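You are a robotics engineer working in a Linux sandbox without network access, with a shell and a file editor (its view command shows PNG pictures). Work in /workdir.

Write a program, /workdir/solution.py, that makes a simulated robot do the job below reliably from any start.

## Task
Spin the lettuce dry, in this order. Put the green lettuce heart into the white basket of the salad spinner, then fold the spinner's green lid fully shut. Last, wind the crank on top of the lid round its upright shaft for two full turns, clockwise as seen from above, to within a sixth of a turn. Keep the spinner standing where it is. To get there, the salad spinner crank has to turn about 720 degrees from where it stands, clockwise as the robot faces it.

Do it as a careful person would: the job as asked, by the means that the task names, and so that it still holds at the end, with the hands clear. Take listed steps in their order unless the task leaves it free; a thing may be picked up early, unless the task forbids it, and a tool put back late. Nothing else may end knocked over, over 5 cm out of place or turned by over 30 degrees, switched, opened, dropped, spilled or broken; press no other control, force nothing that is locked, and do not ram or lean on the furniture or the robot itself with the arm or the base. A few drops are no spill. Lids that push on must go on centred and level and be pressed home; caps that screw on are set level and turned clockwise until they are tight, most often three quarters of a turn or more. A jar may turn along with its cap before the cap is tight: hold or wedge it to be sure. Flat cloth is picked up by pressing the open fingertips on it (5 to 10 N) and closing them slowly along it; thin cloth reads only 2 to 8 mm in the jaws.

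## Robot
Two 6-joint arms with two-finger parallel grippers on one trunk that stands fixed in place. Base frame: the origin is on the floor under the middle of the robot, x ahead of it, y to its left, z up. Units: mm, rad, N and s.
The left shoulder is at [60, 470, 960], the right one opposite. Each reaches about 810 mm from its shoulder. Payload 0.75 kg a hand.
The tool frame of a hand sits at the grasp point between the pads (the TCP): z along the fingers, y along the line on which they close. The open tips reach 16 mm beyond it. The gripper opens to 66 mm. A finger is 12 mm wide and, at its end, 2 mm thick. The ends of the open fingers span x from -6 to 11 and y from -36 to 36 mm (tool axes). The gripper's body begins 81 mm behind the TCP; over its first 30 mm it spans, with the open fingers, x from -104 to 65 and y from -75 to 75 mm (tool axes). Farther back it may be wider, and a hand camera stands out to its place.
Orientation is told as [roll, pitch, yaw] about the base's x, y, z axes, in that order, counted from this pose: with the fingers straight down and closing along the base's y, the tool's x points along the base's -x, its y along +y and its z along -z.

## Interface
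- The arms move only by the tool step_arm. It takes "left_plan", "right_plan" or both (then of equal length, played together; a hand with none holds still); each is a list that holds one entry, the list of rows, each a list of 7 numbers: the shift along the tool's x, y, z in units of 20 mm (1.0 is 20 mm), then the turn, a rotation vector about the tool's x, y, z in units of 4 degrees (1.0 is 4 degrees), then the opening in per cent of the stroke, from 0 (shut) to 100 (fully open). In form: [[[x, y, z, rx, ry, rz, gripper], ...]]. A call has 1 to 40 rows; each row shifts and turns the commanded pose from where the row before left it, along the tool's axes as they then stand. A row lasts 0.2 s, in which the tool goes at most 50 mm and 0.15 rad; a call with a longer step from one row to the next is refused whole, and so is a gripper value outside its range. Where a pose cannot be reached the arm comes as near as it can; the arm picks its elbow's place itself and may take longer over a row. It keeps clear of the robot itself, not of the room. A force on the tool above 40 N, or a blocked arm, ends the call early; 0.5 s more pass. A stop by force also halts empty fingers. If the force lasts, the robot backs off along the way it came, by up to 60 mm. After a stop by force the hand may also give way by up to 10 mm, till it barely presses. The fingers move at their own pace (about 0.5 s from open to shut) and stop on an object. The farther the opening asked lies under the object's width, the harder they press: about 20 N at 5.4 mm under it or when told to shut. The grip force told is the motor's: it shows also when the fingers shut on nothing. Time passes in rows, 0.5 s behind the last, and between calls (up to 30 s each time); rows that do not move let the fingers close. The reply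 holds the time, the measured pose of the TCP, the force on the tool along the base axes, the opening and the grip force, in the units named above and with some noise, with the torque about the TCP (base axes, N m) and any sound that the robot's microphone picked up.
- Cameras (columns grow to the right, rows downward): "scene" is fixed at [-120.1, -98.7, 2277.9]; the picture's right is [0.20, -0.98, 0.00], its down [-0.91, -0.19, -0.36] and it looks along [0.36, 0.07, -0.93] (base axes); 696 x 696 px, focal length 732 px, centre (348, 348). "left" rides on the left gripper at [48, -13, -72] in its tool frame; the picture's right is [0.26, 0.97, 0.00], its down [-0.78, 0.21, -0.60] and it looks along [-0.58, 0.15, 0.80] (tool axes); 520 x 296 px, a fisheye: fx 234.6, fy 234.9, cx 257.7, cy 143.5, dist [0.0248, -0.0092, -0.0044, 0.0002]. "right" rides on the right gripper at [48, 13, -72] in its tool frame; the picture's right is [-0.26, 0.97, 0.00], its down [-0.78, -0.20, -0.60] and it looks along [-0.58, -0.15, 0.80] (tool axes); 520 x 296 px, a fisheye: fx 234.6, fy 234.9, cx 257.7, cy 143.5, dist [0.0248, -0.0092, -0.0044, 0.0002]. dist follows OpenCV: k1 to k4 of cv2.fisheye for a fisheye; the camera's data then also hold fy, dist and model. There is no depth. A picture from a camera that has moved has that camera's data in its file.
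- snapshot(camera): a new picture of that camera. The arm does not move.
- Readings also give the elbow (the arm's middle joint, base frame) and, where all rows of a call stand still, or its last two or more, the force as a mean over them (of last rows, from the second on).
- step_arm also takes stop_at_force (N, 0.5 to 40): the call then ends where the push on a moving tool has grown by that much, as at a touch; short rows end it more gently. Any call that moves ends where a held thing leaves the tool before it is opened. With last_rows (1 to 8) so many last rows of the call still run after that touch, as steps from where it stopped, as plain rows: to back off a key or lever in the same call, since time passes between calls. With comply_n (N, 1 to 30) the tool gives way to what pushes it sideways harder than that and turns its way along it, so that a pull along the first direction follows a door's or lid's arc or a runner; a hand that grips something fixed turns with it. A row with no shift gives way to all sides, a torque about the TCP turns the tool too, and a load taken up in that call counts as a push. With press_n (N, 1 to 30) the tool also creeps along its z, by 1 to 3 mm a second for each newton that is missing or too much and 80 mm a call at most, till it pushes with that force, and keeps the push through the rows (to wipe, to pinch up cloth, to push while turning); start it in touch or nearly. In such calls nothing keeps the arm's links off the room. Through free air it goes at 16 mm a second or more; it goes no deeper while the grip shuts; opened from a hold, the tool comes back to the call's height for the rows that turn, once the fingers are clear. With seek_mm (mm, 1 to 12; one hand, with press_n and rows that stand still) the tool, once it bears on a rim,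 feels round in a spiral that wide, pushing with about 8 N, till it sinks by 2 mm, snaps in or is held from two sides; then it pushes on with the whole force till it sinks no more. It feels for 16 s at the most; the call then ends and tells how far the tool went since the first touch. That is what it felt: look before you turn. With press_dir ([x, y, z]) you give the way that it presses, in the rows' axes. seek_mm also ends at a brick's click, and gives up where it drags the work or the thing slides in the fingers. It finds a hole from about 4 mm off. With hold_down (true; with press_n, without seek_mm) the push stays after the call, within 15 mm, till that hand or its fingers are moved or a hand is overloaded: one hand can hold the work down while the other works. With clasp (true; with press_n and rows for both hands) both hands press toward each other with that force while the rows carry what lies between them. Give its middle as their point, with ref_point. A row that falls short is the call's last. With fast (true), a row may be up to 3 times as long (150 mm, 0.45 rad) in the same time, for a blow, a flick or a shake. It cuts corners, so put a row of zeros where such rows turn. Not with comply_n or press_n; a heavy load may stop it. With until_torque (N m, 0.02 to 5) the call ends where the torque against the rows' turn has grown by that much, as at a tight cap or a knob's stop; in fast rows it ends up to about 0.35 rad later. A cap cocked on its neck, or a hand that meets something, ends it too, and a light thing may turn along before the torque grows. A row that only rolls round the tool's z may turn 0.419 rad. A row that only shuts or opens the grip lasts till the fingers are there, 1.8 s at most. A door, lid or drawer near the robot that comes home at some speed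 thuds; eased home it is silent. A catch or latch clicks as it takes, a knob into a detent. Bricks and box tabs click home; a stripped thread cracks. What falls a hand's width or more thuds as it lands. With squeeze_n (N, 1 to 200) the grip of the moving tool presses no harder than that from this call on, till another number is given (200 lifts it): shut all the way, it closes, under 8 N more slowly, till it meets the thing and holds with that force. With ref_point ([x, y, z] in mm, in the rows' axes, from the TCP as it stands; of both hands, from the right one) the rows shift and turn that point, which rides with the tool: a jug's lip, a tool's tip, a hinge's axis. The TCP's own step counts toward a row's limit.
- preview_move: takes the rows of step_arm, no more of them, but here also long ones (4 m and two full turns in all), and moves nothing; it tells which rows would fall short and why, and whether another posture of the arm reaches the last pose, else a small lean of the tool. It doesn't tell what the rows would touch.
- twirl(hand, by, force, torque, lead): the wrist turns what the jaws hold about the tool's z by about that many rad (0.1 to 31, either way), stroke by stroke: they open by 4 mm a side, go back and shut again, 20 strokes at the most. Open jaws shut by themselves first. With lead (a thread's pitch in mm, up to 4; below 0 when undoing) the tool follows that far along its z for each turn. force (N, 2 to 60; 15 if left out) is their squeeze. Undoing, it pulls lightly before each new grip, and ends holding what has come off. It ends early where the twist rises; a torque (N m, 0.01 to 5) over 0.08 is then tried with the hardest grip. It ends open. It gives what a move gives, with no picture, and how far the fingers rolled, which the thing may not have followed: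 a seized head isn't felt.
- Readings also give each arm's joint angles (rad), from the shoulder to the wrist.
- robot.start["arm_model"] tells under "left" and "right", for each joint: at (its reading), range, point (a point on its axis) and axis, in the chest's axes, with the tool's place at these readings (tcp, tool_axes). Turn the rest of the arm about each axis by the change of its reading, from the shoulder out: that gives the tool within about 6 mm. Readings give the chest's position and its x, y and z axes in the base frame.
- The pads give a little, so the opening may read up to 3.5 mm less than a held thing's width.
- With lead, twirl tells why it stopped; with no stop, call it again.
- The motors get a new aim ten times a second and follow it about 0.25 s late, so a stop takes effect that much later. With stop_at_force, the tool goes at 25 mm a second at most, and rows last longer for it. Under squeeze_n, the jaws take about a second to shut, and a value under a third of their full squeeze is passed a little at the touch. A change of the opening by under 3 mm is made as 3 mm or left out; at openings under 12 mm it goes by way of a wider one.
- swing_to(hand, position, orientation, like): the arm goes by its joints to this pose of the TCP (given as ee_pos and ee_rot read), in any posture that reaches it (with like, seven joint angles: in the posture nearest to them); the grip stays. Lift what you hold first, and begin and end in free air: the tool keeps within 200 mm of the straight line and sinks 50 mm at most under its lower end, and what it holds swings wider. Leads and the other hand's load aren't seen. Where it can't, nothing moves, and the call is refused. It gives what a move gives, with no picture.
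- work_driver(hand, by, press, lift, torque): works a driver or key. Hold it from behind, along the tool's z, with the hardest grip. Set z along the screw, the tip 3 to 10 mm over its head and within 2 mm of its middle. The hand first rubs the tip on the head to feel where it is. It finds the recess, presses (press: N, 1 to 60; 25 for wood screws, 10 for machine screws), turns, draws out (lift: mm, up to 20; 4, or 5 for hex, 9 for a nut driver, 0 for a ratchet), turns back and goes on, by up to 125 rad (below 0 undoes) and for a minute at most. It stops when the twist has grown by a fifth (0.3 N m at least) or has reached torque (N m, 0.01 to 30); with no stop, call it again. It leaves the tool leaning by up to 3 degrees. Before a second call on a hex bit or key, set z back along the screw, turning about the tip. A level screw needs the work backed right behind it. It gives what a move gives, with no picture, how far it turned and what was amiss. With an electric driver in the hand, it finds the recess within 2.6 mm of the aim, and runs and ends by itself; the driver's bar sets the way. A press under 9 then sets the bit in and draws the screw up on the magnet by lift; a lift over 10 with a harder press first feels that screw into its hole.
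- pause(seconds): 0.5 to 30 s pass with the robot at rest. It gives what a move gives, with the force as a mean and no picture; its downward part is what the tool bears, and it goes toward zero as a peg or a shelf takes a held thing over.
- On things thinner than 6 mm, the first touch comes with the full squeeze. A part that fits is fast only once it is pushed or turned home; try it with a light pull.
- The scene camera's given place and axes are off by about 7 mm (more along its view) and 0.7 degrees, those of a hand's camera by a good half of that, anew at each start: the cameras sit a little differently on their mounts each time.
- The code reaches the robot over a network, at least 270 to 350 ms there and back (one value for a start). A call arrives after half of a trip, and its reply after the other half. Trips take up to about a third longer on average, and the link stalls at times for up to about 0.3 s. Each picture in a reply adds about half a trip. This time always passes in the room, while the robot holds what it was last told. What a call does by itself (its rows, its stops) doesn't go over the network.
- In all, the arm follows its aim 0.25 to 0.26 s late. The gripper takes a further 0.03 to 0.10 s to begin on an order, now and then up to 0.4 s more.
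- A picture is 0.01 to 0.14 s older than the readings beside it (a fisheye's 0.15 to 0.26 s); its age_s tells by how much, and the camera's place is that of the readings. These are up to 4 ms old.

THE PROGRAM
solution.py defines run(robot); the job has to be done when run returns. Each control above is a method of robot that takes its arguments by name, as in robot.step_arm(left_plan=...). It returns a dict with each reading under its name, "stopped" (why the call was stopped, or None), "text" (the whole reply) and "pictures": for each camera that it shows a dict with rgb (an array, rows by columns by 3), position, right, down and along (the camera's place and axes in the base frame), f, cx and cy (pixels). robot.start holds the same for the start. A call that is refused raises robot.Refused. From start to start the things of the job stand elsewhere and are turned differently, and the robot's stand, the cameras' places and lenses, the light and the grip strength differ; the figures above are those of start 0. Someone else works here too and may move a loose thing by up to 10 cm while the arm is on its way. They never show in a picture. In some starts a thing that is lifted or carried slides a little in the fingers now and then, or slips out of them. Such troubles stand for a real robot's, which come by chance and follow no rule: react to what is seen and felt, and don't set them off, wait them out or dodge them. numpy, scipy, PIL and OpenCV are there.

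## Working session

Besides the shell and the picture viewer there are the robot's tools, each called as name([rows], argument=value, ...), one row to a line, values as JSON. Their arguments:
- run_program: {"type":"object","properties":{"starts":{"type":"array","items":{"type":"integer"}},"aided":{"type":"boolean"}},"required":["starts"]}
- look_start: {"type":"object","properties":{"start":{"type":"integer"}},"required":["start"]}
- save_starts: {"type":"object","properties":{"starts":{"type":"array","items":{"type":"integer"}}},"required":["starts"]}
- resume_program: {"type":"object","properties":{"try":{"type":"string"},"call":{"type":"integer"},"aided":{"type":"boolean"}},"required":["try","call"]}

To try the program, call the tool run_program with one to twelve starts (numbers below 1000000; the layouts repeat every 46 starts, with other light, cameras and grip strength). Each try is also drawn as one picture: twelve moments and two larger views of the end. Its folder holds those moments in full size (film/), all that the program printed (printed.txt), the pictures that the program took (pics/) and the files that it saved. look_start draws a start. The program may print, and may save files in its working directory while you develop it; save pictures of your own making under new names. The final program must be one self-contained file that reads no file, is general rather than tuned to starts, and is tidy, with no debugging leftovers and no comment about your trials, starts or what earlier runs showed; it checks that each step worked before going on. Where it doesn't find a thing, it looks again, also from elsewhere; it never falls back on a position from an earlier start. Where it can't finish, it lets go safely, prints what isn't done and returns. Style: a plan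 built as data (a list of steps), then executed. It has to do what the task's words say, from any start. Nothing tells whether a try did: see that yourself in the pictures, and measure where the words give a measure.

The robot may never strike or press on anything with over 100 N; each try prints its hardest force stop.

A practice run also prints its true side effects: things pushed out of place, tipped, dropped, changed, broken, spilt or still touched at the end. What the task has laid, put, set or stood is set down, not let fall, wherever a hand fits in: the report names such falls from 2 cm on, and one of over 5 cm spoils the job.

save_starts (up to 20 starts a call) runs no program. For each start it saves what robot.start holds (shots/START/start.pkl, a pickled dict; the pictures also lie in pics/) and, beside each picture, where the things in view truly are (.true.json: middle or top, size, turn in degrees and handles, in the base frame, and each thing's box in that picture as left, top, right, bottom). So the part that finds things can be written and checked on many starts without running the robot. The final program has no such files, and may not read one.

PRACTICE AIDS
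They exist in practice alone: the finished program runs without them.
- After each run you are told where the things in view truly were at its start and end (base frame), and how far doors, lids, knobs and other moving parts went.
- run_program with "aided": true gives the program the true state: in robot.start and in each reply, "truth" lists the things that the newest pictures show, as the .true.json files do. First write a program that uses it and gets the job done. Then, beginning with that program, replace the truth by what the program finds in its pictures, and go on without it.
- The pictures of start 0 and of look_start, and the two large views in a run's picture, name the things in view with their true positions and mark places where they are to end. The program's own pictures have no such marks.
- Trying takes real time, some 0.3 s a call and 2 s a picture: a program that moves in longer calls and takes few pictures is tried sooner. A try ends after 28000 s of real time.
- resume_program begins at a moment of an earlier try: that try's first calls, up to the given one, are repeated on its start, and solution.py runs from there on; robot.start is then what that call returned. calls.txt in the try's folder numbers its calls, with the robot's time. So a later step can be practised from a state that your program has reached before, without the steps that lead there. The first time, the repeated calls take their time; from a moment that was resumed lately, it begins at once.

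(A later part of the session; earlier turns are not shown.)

```bash
cd /workdir && ls && wc -l src/* && cat src/a_geometry.py src/b_vision.py
```

```text
dev
pics
runs
shots
solution.py
src
start0
  227 src/a_geometry.py
  337 src/b_vision.py
  222 src/c_arm.py
  220 src/d_choose.py
  432 src/e_job.py
 1438 total
"""Put the lettuce into the salad spinner, fold the lid shut and wind the crank two turns.

The scene camera finds the things, the hand cameras refine their places just before each grip, and
every hand pose is chosen by searching for reach and clearance. Units: mm, rad, N; base frame.
"""
import copy
from collections import namedtuple
from dataclasses import dataclass, replace

import cv2
import numpy as np
from scipy import ndimage
from scipy.spatial.transform import Rotation

# The salad spinner. Its own frame has the origin under the bowl's middle and +y toward the hinge.
TABLE_Z = 750.0
BOWL_R, BOWL_TOP, FOOT_R, FOOT_Z = 114.5, 862.0, 104.0, 767.0
RING_R, RING_Z = 100.0, 853.0
FLOOR_R, FLOOR_Z = 75.5, 760.0
HINGE_Y, HINGE_Z = 125.0, 874.0
LID_OPEN = np.radians(95)
# Parts of the lid, from its middle: x along the hinge, y toward the hinge, z out of the top face.
LID_R, LID_UNDER, LID_TOP = 115.0, -14.0, -3.0
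BAR_Y, BAR_Z, BAR_HALF, BAR_R = -139.0, -8.5, 25.0, 5.0
CRANK_R, KNOB_R, KNOB_FOOT, KNOB_WAIST, KNOB_TOP = 50.0, 12.0, 30.0, 52.0, 69.0
LETTUCE_Z, LETTUCE_HALF, LETTUCE_R = 768.0, 38.0, 18.0

# The robot.
UPPER_ARM, FOREARM, HAND, STROKE = 305.9, 300.0, 200.0, 66.0
PLATE_FRONT, PLATE_TOP = 182.0, 835.0
JOINT_LOW = np.array([-2.0, -1.2, 0.30, -2.8, 0.25, -2.9])
JOINT_HIGH = np.array([2.0, 1.40, 2.70, 2.8, 2.10, 2.9])
STRETCHED = 0.9
# How far the joints trail their aim, and how much more a rising shoulder does for each mm of reach.
FRICTION, SAG = np.array([0.005, 0.002, 0.005, 0.004, 0.004, 0.005]), 7e-5
FINGERS_DOWN = np.diag([-1.0, 1.0, -1.0])
UP = np.array([0.0, 0.0, 1.0])
NO_BALLS = np.zeros((0, 4))


class Trouble(Exception):
    """A step did not work out."""


# ---------------------------------------------------------------- geometry

def turn(axis, angle):
    """Rotation matrices about axis 0, 1 or 2 for an array of angles."""
    angle = np.asarray(angle, float)
    i, j = (axis + 1) % 3, (axis + 2) % 3
    m = np.zeros(angle.shape + (3, 3))
    m[..., axis, axis] = 1
    m[..., i, i] = m[..., j, j] = np.cos(angle)
    m[..., j, i] = np.sin(angle)
    m[..., i, j] = -m[..., j, i]
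    return m


def from_rotvec(v):
    return Rotation.from_rotvec(v).as_matrix()


def to_rotvec(m):
    return Rotation.from_matrix(m).as_rotvec()


def rotated(m, v):
    return (m @ np.asarray(v, float)[..., None])[..., 0]


def length(v):
    return np.linalg.norm(v, axis=-1)


def unit(v):
    return v / (length(v)[..., None] + 1e-12)


def wrapped(angle):
    return (angle + np.pi) % (2 * np.pi) - np.pi


def xyz(x, y, z):
    return np.stack(np.broadcast_arrays(x, y, z), -1).astype(float)


def circle(radius, z, angles):
    return xyz(radius * np.cos(angles), radius * np.sin(angles), z)


def grid(*axes):
    """All combinations of the values, as one flat array for each axis."""
    return [a.ravel() for a in np.meshgrid(*axes, indexing="ij")]


def leaning(toward, tilt, yaw):
    """Tool axes turned by yaw, then with the fingers leant from straight down toward a bearing."""
    return turn(2, toward) @ turn(1, -tilt) @ turn(2, yaw - toward) @ FINGERS_DOWN


def corner_distance(a, b):
    """Signed distance to the quadrant in which a and b are both negative."""
    return np.hypot(np.maximum(a, 0), np.maximum(b, 0)) + np.minimum(np.maximum(a, b), 0)


def rod_distance(points, a, b):
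    a, d = np.asarray(a, float), np.subtract(b, a)
    along = np.clip((points - a) @ d / (d @ d), 0, 1)
    return length(points - a - along[..., None] * d)


@dataclass(frozen=True)
class Spinner:
    """Where the spinner stands, how far its lid is open and which way the crank points on the lid."""
    at: np.ndarray
    yaw: float
    lid: float = LID_OPEN
    crank: float = 0.0

    def body_points(self, local):
        return local @ turn(2, self.yaw).T + self.at

    def lid_frame(self):
        axes = turn(2, self.yaw) @ turn(0, -self.lid)
        return self.body_points(xyz(0, HINGE_Y, HINGE_Z)) - HINGE_Y * axes[:, 1], axes

    def lid_points(self, local):
        origin, axes = self.lid_frame()
        return local @ axes.T + origin

    def bar(self):
        return self.lid_points(xyz(0, BAR_Y, BAR_Z))

    def knob(self, height=KNOB_WAIST):
        return self.lid_points(circle(CRANK_R, height, self.crank))

    def distance(self, points, skip=()):
        """Signed distance from the points to the spinner, without the parts named in skip."""
        own = points - self.at
        r, z = np.hypot(own[..., 0], own[..., 1]), own[..., 2]
        d = corner_distance(np.abs(r - 105) - 10, z - BOWL_TOP)
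        origin, axes = self.lid_frame()
        own = (points - origin) @ axes
        r, z = np.hypot(own[..., 0], own[..., 1]), own[..., 2]
        half = (LID_TOP - LID_UNDER) / 2
        d = np.minimum(d, corner_distance(r - LID_R, np.abs(z - LID_UNDER - half) - half))
        if "handle" not in skip:
            loop = rod_distance(own, (-BAR_HALF, BAR_Y + 5, BAR_Z), (BAR_HALF, BAR_Y + 5, BAR_Z))
            d = np.minimum(d, loop - 2 * BAR_R)
        if "crank" not in skip:
            foot, top = (circle(CRANK_R, h, self.crank) for h in (KNOB_FOOT, KNOB_TOP - 8))
            d = np.minimum(d, rod_distance(own, foot, top) - KNOB_R)
            d = np.minimum(d, rod_distance(own, (0, 0, 20), foot - 8 * UP) - 9)
        return d


# ---------------------------------------------------------------- the arm's kinematics and shape

def arm_frames(shoulder, q):
    """Elbow, wrist, TCP and tool axes for joint angles (base, shoulder, elbow, three of the wrist)."""
    upper = turn(2, q[..., 0]) @ turn(1, q[..., 1])
    fore = upper @ turn(1, q[..., 2])
    axes = fore @ turn(2, q[..., 3]) @ turn(1, q[..., 4]) @ turn(2, q[..., 5])
    elbow = shoulder + UPPER_ARM * upper[..., 2]
    wrist = elbow + FOREARM * fore[..., 2]
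    return elbow, wrist, wrist + HAND * axes[..., 2], axes


def arm_joints(shoulder, tcp, axes):
    """Joint angles for tool poses, elbow up. Out of reach gives a straight elbow."""
    w = tcp - HAND * axes[..., 2] - shoulder
    out = np.hypot(w[..., 0], w[..., 1])
    base = np.arctan2(w[..., 1], w[..., 0])
    cosine = (length(w) ** 2 - UPPER_ARM ** 2 - FOREARM ** 2) / (2 * UPPER_ARM * FOREARM)
    elbow = np.arccos(np.clip(cosine, -1, 1))
    lift = np.arctan2(out, w[..., 2]) - np.arctan2(FOREARM * np.sin(elbow), UPPER_ARM + FOREARM * np.cos(elbow))
    m = np.swapaxes(turn(2, base) @ turn(1, lift + elbow), -1, -2) @ axes
    return np.stack([base, lift, elbow, np.arctan2(m[..., 1, 2], m[..., 0, 2]),
                     np.arccos(np.clip(m[..., 2, 2], -1, 1)), np.arctan2(m[..., 2, 1], -m[..., 2, 0])], -1)


def joint_slack(q):
    return np.minimum(q - JOINT_LOW, JOINT_HIGH - q).min(-1)


def gripper_balls(camera_y):
    """The gripper's rail, motor, cameras and wrist as balls (x, y, z, radius) in its tool frame."""
    rail = [(x, y, -81, 17) for x in (-25, -2) for y in (-60, -30, 0, 30, 60)]
    return np.array(rail + [(-15, 0, -112, 32), (-55, 0, -120, 18), (-90, 0, -112, 32), (48, camera_y, -76, 18),
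                            (26, camera_y, -80, 12), (0, 0, -150, 33), (0, 0, -176, 33)], float)


def finger_balls(gap, tips=True):
    finger = [(-12, 15, -42, 13), (13, 15, -42, 13), (-10, 15, -60, 13), (8, 15, -60, 13)]
    if tips:
        finger += [(2, 1, 12, 4), (2, 4, 1, 7), (-3, 8, -12, 8), (6, 8, -12, 8), (-7, 12, -26, 10), (9, 12, -26, 10)]
    return np.array([(x, side * (gap / 2 + y), z, r) for side in (-1, 1) for x, y, z, r in finger], float)


def arm_balls(shoulder, q, hand):
    """Middles and radii of balls that cover the arm and the given hand."""
    elbow, wrist, tcp, axes = arm_frames(shoulder, q)
    along = np.linspace(0, 1, 9)[:, None]
    middles = [tcp[..., None, :] + hand[:, :3] @ np.swapaxes(axes, -1, -2),
               wrist[..., None, :] + along * (elbow - wrist)[..., None, :],
               elbow[..., None, :] + along[1:5] * (shoulder - elbow)[..., None, :]]
    radii = np.r_[hand[:, 3], 40, 44, 42, 36, 32, 32, 32, 38, 46, 42, 38, 38, 38]
    return np.concatenate(middles, -2), radii


def clearance(shoulder, q, hand, spinner, skip=(), balls=()):
    """Least distance from the arm to the table, the base plate, the spinner and the given balls."""
    middles, radii = arm_balls(shoulder, q, hand)
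    d = corner_distance(middles[..., 0] - PLATE_FRONT, middles[..., 2] - PLATE_TOP) - 8
    if "table" not in skip:
        d = np.minimum(d, middles[..., 2] - TABLE_Z)
    if spinner is not None:
        d = np.minimum(d, spinner.distance(middles, skip))
    for ball in balls:
        d = np.minimum(d, length(middles - ball[:3]) - ball[3])
    return (d - radii).min(-1)


def too_low(tcp):
    """By how much a hand is below the height that keeps it over unknown things and the chairs beside the table."""
    astray = np.maximum(tcp[..., 0] - 600, 0) + np.maximum(np.abs(tcp[..., 1]) - 340, 0)
    return np.maximum(np.minimum(870 + 2 * astray, 1100) - tcp[..., 2], 0)
from a_geometry import *  # BUILD-DROP


# ---------------------------------------------------------------- seeing

# The likely errors of an arm: of its six joint readings, and of its camera's place and turn on the hand.
ARM_DOUBT = np.r_[[0.02] * 3, [0.045] * 3, 4, 4, 5, [0.007] * 3]
# How much they change from one posture to the next.
ARM_DRIFT = np.r_[[0.003] * 6, [0] * 6]
# The likely errors of the spinner's x, y, z and turn, by what has happened since it was measured.
SEARCHED, FOUND, FOLDED, WOUND = (np.array(doubt, float) for doubt in
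                                  ((50, 50, 10, 0.3), (14, 14, 2, 0.02), (15, 15, 0.3, 0.2), (3, 3, 0.1, 0.03)))


class View:
    """One picture with its camera."""

    def __init__(self, picture):
        self.position = np.array(picture["position"], float)
        self.axes = np.array([picture["right"], picture["down"], picture["along"]], float).T
        self.focal = np.array([picture["f"], picture.get("fy", picture["f"])], float)
        self.middle = np.array([picture["cx"], picture["cy"]], float)
        self.fisheye = picture.get("dist")
        self.blockers = NO_BALLS
        rgb = cv2.GaussianBlur(np.asarray(picture["rgb"], np.float32), (0, 0), 0.7)
        r, g, b = np.moveaxis(rgb, -1, 0)
        self.size = np.array(g.shape[::-1])
        self.green = np.clip(np.minimum(3 * (g - r), g - b) / (g + 25) * 4 - 0.15, 0, 1)
        self.wood = np.clip(np.minimum(3 * (r - g), r - b) / (r + 25) * 4 - 0.15, 0, 1) - self.green
        pale = np.sqrt(rgb.min(-1))
        self.white = pale / np.percentile(pale, 99)

    def corrected(self, _):
        return self

    def own(self, balls):
        """The balls in the camera's own frame."""
        return np.c_[(balls[:, :3] - self.position) @ self.axes, balls[:, 3]]

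    def bent(self, angle):
        return 1 + sum(k * angle ** (2 * i + 2) for i, k in enumerate(self.fisheye))

    def pixels(self, points):
        own = (points - self.position) @ self.axes
        if self.fisheye is None:
            return own[..., :2] / np.maximum(own[..., 2:], 1) * self.focal + self.middle
        side = length(own[..., :2]) + 1e-9
        angle = np.minimum(np.arctan2(side, own[..., 2]), 1.5)
        return own[..., :2] * (angle * self.bent(angle) / side)[..., None] * self.focal + self.middle

    def rays(self, pixels):
        flat = (pixels - self.middle) / self.focal
        if self.fisheye is None:
            return unit(xyz(flat[..., 0], flat[..., 1], 1) @ self.axes.T)
        angle = radius = length(flat)
        for _ in range(5):
            angle = radius / self.bent(angle)
        flat = unit(flat) * np.sin(angle)[..., None]
        return xyz(flat[..., 0], flat[..., 1], np.cos(angle)) @ self.axes.T

    def on_level(self, pixels, z):
        rays = self.rays(pixels)
        return self.position + rays * (z - self.position[2]) / np.minimum(rays[..., 2:], -1e-3)

    def shows(self, pixels):
        """Which pixels lie inside the picture and beside the camera's own fingers."""
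        free = np.all((pixels > 2) & (pixels < self.size - 3), -1)
        if self.fisheye is not None:
            free &= length(pixels - self.middle) < 0.49 * self.size[0]
            rays = self.rays(pixels) @ self.axes
            free &= np.all(length(np.cross(rays[..., None, :], self.blockers[:, :3])) > self.blockers[:, 3] + 2, -1)
        return free

    def sample(self, channel, pixels):
        return ndimage.map_coordinates(channel, np.moveaxis(pixels[..., ::-1], -1, 0), order=1, mode="nearest")

    def lid_in_line(self, spinner, points, margin=0.0, before=False):
        """Which lines of sight to the points meet the lid's disc (with before: on their way there)."""
        origin, axes = spinner.lid_frame()
        eye, way = (self.position - origin) @ axes, (points - self.position) @ axes
        met = np.zeros(points.shape[:-1], bool)
        for height in np.linspace(LID_UNDER - margin, LID_TOP + margin, 5):
            share = (height - eye[2]) / np.where(np.abs(way[..., 2]) < 1e-6, 1e-6, way[..., 2])
            inside = length(eye[:2] + share[..., None] * way[..., :2]) < LID_R + margin
            met |= inside & (share > 0) & ((share < 1) | (not before))
        return met


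class HandView(View):
    """A picture from a hand's camera. The eye is that camera in the tool frame, where the balls block it."""

    def __init__(self, picture, shoulder, eye, balls):
        super().__init__(picture)
        axes = self.axes @ eye.axes.T
        self.joints = arm_joints(shoulder, self.position - axes @ eye.position, axes)
        self.shoulder, self.eye, self.blockers = shoulder, eye, eye.own(balls)
        self.error = np.zeros(len(ARM_DOUBT))

    def corrected(self, change):
        """The same picture, taken by an arm whose errors are larger by that change."""
        view = copy.copy(self)
        view.error = self.error + change
        tcp, axes = arm_frames(self.shoulder, self.joints + view.error[:6])[2:]
        view.position = tcp + axes @ (self.eye.position + view.error[6:9])
        view.axes = axes @ from_rotvec(view.error[9:]) @ self.eye.axes
        return view


# Points of an outline, the way along it, the way out of the part, and what marks it in a picture.
Outline = namedtuple("Outline", "points along out channel ridge on_lid")


def drum_outline(eye, radii, heights, count):
    """Silhouette of an upright drum seen from eye: its points, the way along it and the way out."""
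    angles = np.arange(count) * 2 * np.pi / count
    out = circle(1, 0, angles)
    slant = unit(out + UP * (radii[0] - radii[1]) / (heights[1] - heights[0]))
    faces_eye = np.sum(slant * (eye - circle(radii[1], heights[1], angles)), -1) > 0
    upper = faces_eye != (eye[2] > np.mean(heights))
    points = circle(np.where(upper, radii[1], radii[0]), np.where(upper, heights[1], heights[0]), angles)
    return points, np.cross(UP, out), slant + np.where(upper, 1, -1)[:, None] * UP


def bowl_outlines(view, spinner):
    """The bowl's silhouette, the basket's white ring and the edge of its floor."""
    eye = (view.position - spinner.at) @ turn(2, spinner.yaw)
    angles = np.arange(48) * np.pi / 24
    out = circle(1, 0, angles)
    floor = circle(FLOOR_R, FLOOR_Z, angles)
    at_rim = floor + (eye - floor) * (RING_Z - FLOOR_Z) / (eye[2] - FLOOR_Z)
    seen = length(at_rim[:, :2]) < RING_R - 8
    parts = [(drum_outline(eye, (FOOT_R, BOWL_R), (FOOT_Z, BOWL_TOP), 48), False),
             ((circle(RING_R, RING_Z, angles), np.cross(UP, out), out), True),
             ((floor[seen], np.cross(UP, out[seen]), out[seen]), False)]
    axes = turn(2, spinner.yaw)
    return [Outline(spinner.body_points(p), a @ axes.T, o @ axes.T, "white", ridge, False) for (p, a, o), ridge in parts]


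def lid_outlines(view, spinner):
    """The silhouettes of the lid's disc and of its handle."""
    origin, axes = spinner.lid_frame()
    eye = (view.position - origin) @ axes
    points, along, out = drum_outline(eye, (LID_R, LID_R), (LID_UNDER, LID_TOP), 90)
    clear = np.abs(points[:, 0]) > 24
    disc = Outline(spinner.lid_points(points[clear]), along[clear] @ axes.T, out[clear] @ axes.T, "green", False, True)
    legs = xyz(np.repeat([-BAR_HALF, BAR_HALF], 3), BAR_Y + np.tile([8, 12, 16], 2), BAR_Z)
    middles = np.tile(np.r_[xyz(np.linspace(-17, 17, 8), BAR_Y, BAR_Z), legs], (2, 1))
    along = np.tile(np.repeat(np.eye(3)[:2], [8, 6], 0), (2, 1))
    out = unit(np.cross(along, eye - middles)) * np.repeat([1, -1], 14)[:, None]
    clear = ~view.lid_in_line(spinner, spinner.lid_points(middles + (BAR_R + 2) * out), 1.0)
    points, along, out = (middles + BAR_R * out)[clear], along[clear], out[clear]
    return [disc, Outline(spinner.lid_points(points), along @ axes.T, out @ axes.T, "green", False, True)]


def across(view, outline):
    """Unit vectors across an outline and across the line of sight, pointing out of the part."""
    way = unit(np.cross(outline.along, outline.points - view.position))
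    return way * np.sign(np.sum(way * outline.out, -1))[:, None]


def contrast(view, outline, shifts, width):
    """For each shift of the outline, by how much its inside outshines its outside."""
    if not len(outline.points):
        return np.zeros(len(shifts))
    points, step = outline.points + shifts[:, None], width * across(view, outline)
    channel = getattr(view, outline.channel)
    inner, outer = view.pixels(points - step), view.pixels(points + step)
    seen = np.all((outer > 0) & (outer < view.size), -1)
    return np.mean((view.sample(channel, inner) - view.sample(channel, outer)) * seen, -1)


def edge_matches(view, spinner, outline, reach):
    """Look across an outline for its edge: points, pixels found, pixel normals, and how many were in view."""
    pixels = view.pixels(outline.points)
    way = unit(view.pixels(outline.points + outline.along) - pixels)
    normal = way[:, ::-1] * [1, -1]
    scale = np.sum(normal * (view.pixels(outline.points + across(view, outline)) - pixels), -1)
    normal *= np.sign(scale)[:, None]
    seen = view.shows(pixels)
    if not outline.on_lid:
        seen &= ~view.lid_in_line(spinner, outline.points, 4.0, before=True)
    offsets = np.arange(-reach, reach + 0.1, 0.5)
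    line = pixels[:, None] + offsets[:, None] * normal[:, None]
    step = (np.maximum(np.abs(scale) * 5, 2) if outline.ridge else np.full(len(scale), 1.5))[:, None, None] * normal[:, None]
    channel = getattr(view, outline.channel)
    inner, outer = view.sample(channel, line - step), view.sample(channel, line + step)
    answer = view.sample(channel, line) - (inner + outer + np.abs(inner - outer) / 2) / 2 if outline.ridge else inner - outer
    best = np.argmax(answer * np.exp(-0.5 * (offsets / reach) ** 2), 1)
    rows = np.arange(len(best))
    found = line[rows, best]
    good = seen & view.shows(found) & (answer[rows, best] > (0.2 if outline.on_lid else 0.04))
    return outline.points[good], found[good], normal[good], seen.sum()


Fit = namedtuple("Fit", "spinner view lid_share bowl_share count change information surprise")


def fit_spinner(first_view, first, doubt, reach, change=0.0):
    """Move the spinner's model onto its edges in a picture, searching reach pixels round them.

    This changes the spinner's place and turn and, for a hand's view, the errors of that arm, each as
    far as their covariance, the doubt, allows.
    """
    def take(change):
        return first_view.corrected(change[4:]), replace(first, at=first.at + change[:3], yaw=first.yaw + change[3])

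    steps, known = 1e-3 * np.sqrt(np.diag(doubt)), np.linalg.inv(doubt)
    change = change + np.zeros(len(doubt))
    for reach in np.geomspace(reach, 3, 8):
        view, spinner = take(change)
        outlines = [o for o in lid_outlines(view, spinner) + bowl_outlines(view, spinner) if len(o.points)]
        matches = [edge_matches(view, spinner, o, reach) for o in outlines]
        points, found, normal = (np.concatenate([m[i] for m in matches]) for i in range(3))
        local = (points - spinner.at) @ turn(2, spinner.yaw)

        def misses(change):
            view, spinner = take(change)
            return np.sum((view.pixels(spinner.body_points(local)) - found) * normal, -1)

        miss = misses(change)
        slope = np.stack([misses(change + step) - miss for step in np.diag(steps)], -1) / steps
        for _ in range(4):
            weighted = slope.T / (1 + (miss / max(1.0, reach / 5)) ** 2) / max(2.5, reach / 2) ** 2
            change = change - np.linalg.solve(weighted @ slope + known, weighted @ miss + known @ change)
            miss = misses(change)
    fitting = np.abs(miss) < 1.5
    on_lid = np.concatenate([np.full(len(m[0]), o.on_lid) for o, m in zip(outlines, matches)])
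    shares = [np.sum(fitting & (on_lid == part)) / max(20, sum(m[3] for o, m in zip(outlines, matches) if o.on_lid == part))
              for part in (True, False)]
    view, spinner = take(change)
    return Fit(spinner, view, *shares, int(fitting.sum()), change, weighted @ slope, change @ known @ change)


def fit_by_hand(view, spinner, doubt):
    """The best of several fits, which start with the spinner or the wrist a little off to each side."""
    starts = [0.0]
    for index, enough, sizes in ((0, 8, [1.3]), (1, 8, [1.3]), (3, 0.05, [0.8, 1.6, 2.4]), (7, 0.02, [1.4]), (8, 0.02, [1.4])):
        spread = np.sqrt(doubt[index, index])
        starts += [side * size * doubt[index] / spread for size in sizes for side in (-1, 1) if spread > enough]
    fits = [fit_spinner(view, spinner, doubt, 8)] + [fit_spinner(view, spinner, doubt, 22, start) for start in starts]
    return max(fits, key=lambda fit: fit.count - fit.surprise / 2)


def crank_angle(view, spinner):
    """The crank's angle on the lid at which the wooden knob shows best, and how well it shows."""
    origin, axes = spinner.lid_frame()
    eye = (view.position - origin) @ axes
    shifts = xyz(*grid(np.arange(-9, 10, 1.5), [-2, 0, 2]), 0)
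    finds = []
    for angle in np.arange(54) * np.pi / 27:
        foot, moves = circle(CRANK_R, 0, angle), shifts @ turn(2, angle).T
        if view.lid_in_line(spinner, spinner.lid_points(foot + KNOB_TOP * UP), before=True):
            continue
        points, along, out = drum_outline(eye - foot, (KNOB_R - 2, KNOB_R), (KNOB_FOOT, KNOB_TOP), 24)
        outline = Outline(spinner.lid_points(points + foot), along @ axes.T, out @ axes.T, "wood", False, True)
        score = np.mean([contrast(view, outline, moves @ axes.T, width) for width in (1.5, 3, 6)], 0)
        x, y, _ = foot + moves[np.argmax(score)]
        finds.append((np.arctan2(y, x), score.max()))
    return max(finds, key=lambda find: find[1], default=(0.0, 0.0))


def search_spinner(view, lid):
    """Search the whole table top for the spinner: the bowl's circle first, then the lid round it."""
    xs, ys = np.arange(220, 780, 8.0), np.arange(-440, 440, 8.0)
    probe = Spinner(xyz(450, 0, 0), 0.0, lid)
    places = xyz(*grid(xs, ys), 0)
    if lid > 0:
        rim, _, floor = bowl_outlines(view, probe)
        score = 2 * contrast(view, rim, places - probe.at, 8) + contrast(view, floor, places - probe.at, 8)
    else:
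        score = contrast(view, lid_outlines(view, probe)[0], places - probe.at, 8)
    score = score.reshape(len(xs), len(ys))
    peaks = np.flatnonzero(score == ndimage.maximum_filter(score, 7))
    shifts = xyz(*grid([-8, 0, 8], [-8, 0, 8]), 0)
    guesses = []
    for peak in peaks[np.argsort(-score.ravel()[peaks])[:4]]:
        for yaw in np.arange(0, 2 * np.pi, 0.07):
            guess = Spinner(places[peak], yaw, lid)
            disc, handle = (contrast(view, o, shifts, 5) for o in lid_outlines(view, guess))
            guesses.append((score.ravel()[peak] + np.max(disc + 0.3 * handle), guess))
    return max(guesses, key=lambda g: g[0])[1]


Leafy = namedtuple("Leafy", "middle heading size ray angle")


def green_things(view, spinner, level):
    """Green patches other than the lid, as they would lie at a level: middle, heading and size."""
    labels, count = ndimage.label(ndimage.binary_opening(view.green > 0.4))
    things = []
    for label in range(1, count + 1):
        pixels = np.argwhere(labels == label)[:, ::-1].astype(float)
        if len(pixels) < 25:
            continue
        if spinner is not None:
            margin = 12.0 if view.fisheye is not None else 7.0
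            hinge = spinner.body_points(xyz(0, HINGE_Y - 5, HINGE_Z - 12))
            rays = view.rays(pixels)
            mine = view.lid_in_line(spinner, view.position + rays, margin)
            for part in (hinge, spinner.bar()):
                mine |= length(np.cross(rays, part - view.position)) < 28 + margin
            pixels = pixels[~mine]
        if len(pixels) < 25:
            continue
        rays = view.rays(pixels)
        ray = unit(rays.mean(0))
        middle = view.on_level(view.pixels(view.position + ray), level)
        slant = ray[:2] / min(ray[2], -0.05)
        aside = (rays / (rays @ ray)[:, None] - ray) * length(middle - view.position)
        shadow = np.cov((aside[:, :2] - np.outer(aside[:, 2], slant)).T)
        spread, ways = np.linalg.eigh(shadow - np.outer(slant, slant) * (0.9 * LETTUCE_R) ** 2 / 4)
        things.append(Leafy(middle, np.arctan2(ways[1, 1], ways[0, 1]), 4 * np.sqrt(np.maximum(spread[::-1], 8)), ray,
                            4 * np.linalg.eigvalsh(np.cov(rays.T))[-1] ** 0.5))
    return things


def spot_lettuce(view, spinner, level=LETTUCE_Z, near=None, within=np.inf):
    """The green patch that is most like the lettuce in size, or None."""
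    def misfit(thing):
        return length(np.log(thing.size / [70, 42])) + (0 if near is None else length(thing.middle - near) / 300)

    things = [t for t in green_things(view, spinner, level)
              if 25 < t.size[0] < 130 and 10 < t.size[1] < 85 and 100 < t.middle[0] < 900 and abs(t.middle[1]) < 700
              and (near is None or length(t.middle - near) < within)]
    return min(things, key=misfit, default=None)


def held_middle(view, expected):
    """Where the lettuce in the other hand is: the point on its line of sight nearest to the expected one."""
    far = length(expected - view.position)
    rays = [thing.ray for thing in green_things(view, None, 0.0) if 20 < thing.angle * far < 110]
    misses = [length(view.position + far * ray - expected) for ray in rays]
    if min(misses, default=np.inf) > 45:
        raise Trouble("the lettuce does not show in the other hand")
    ray = rays[int(np.argmin(misses))]
    print("  held", (view.position + ray * (ray @ (expected - view.position)) - expected).round(1))  # DEV
    return view.position + ray * (ray @ (expected - view.position))
```

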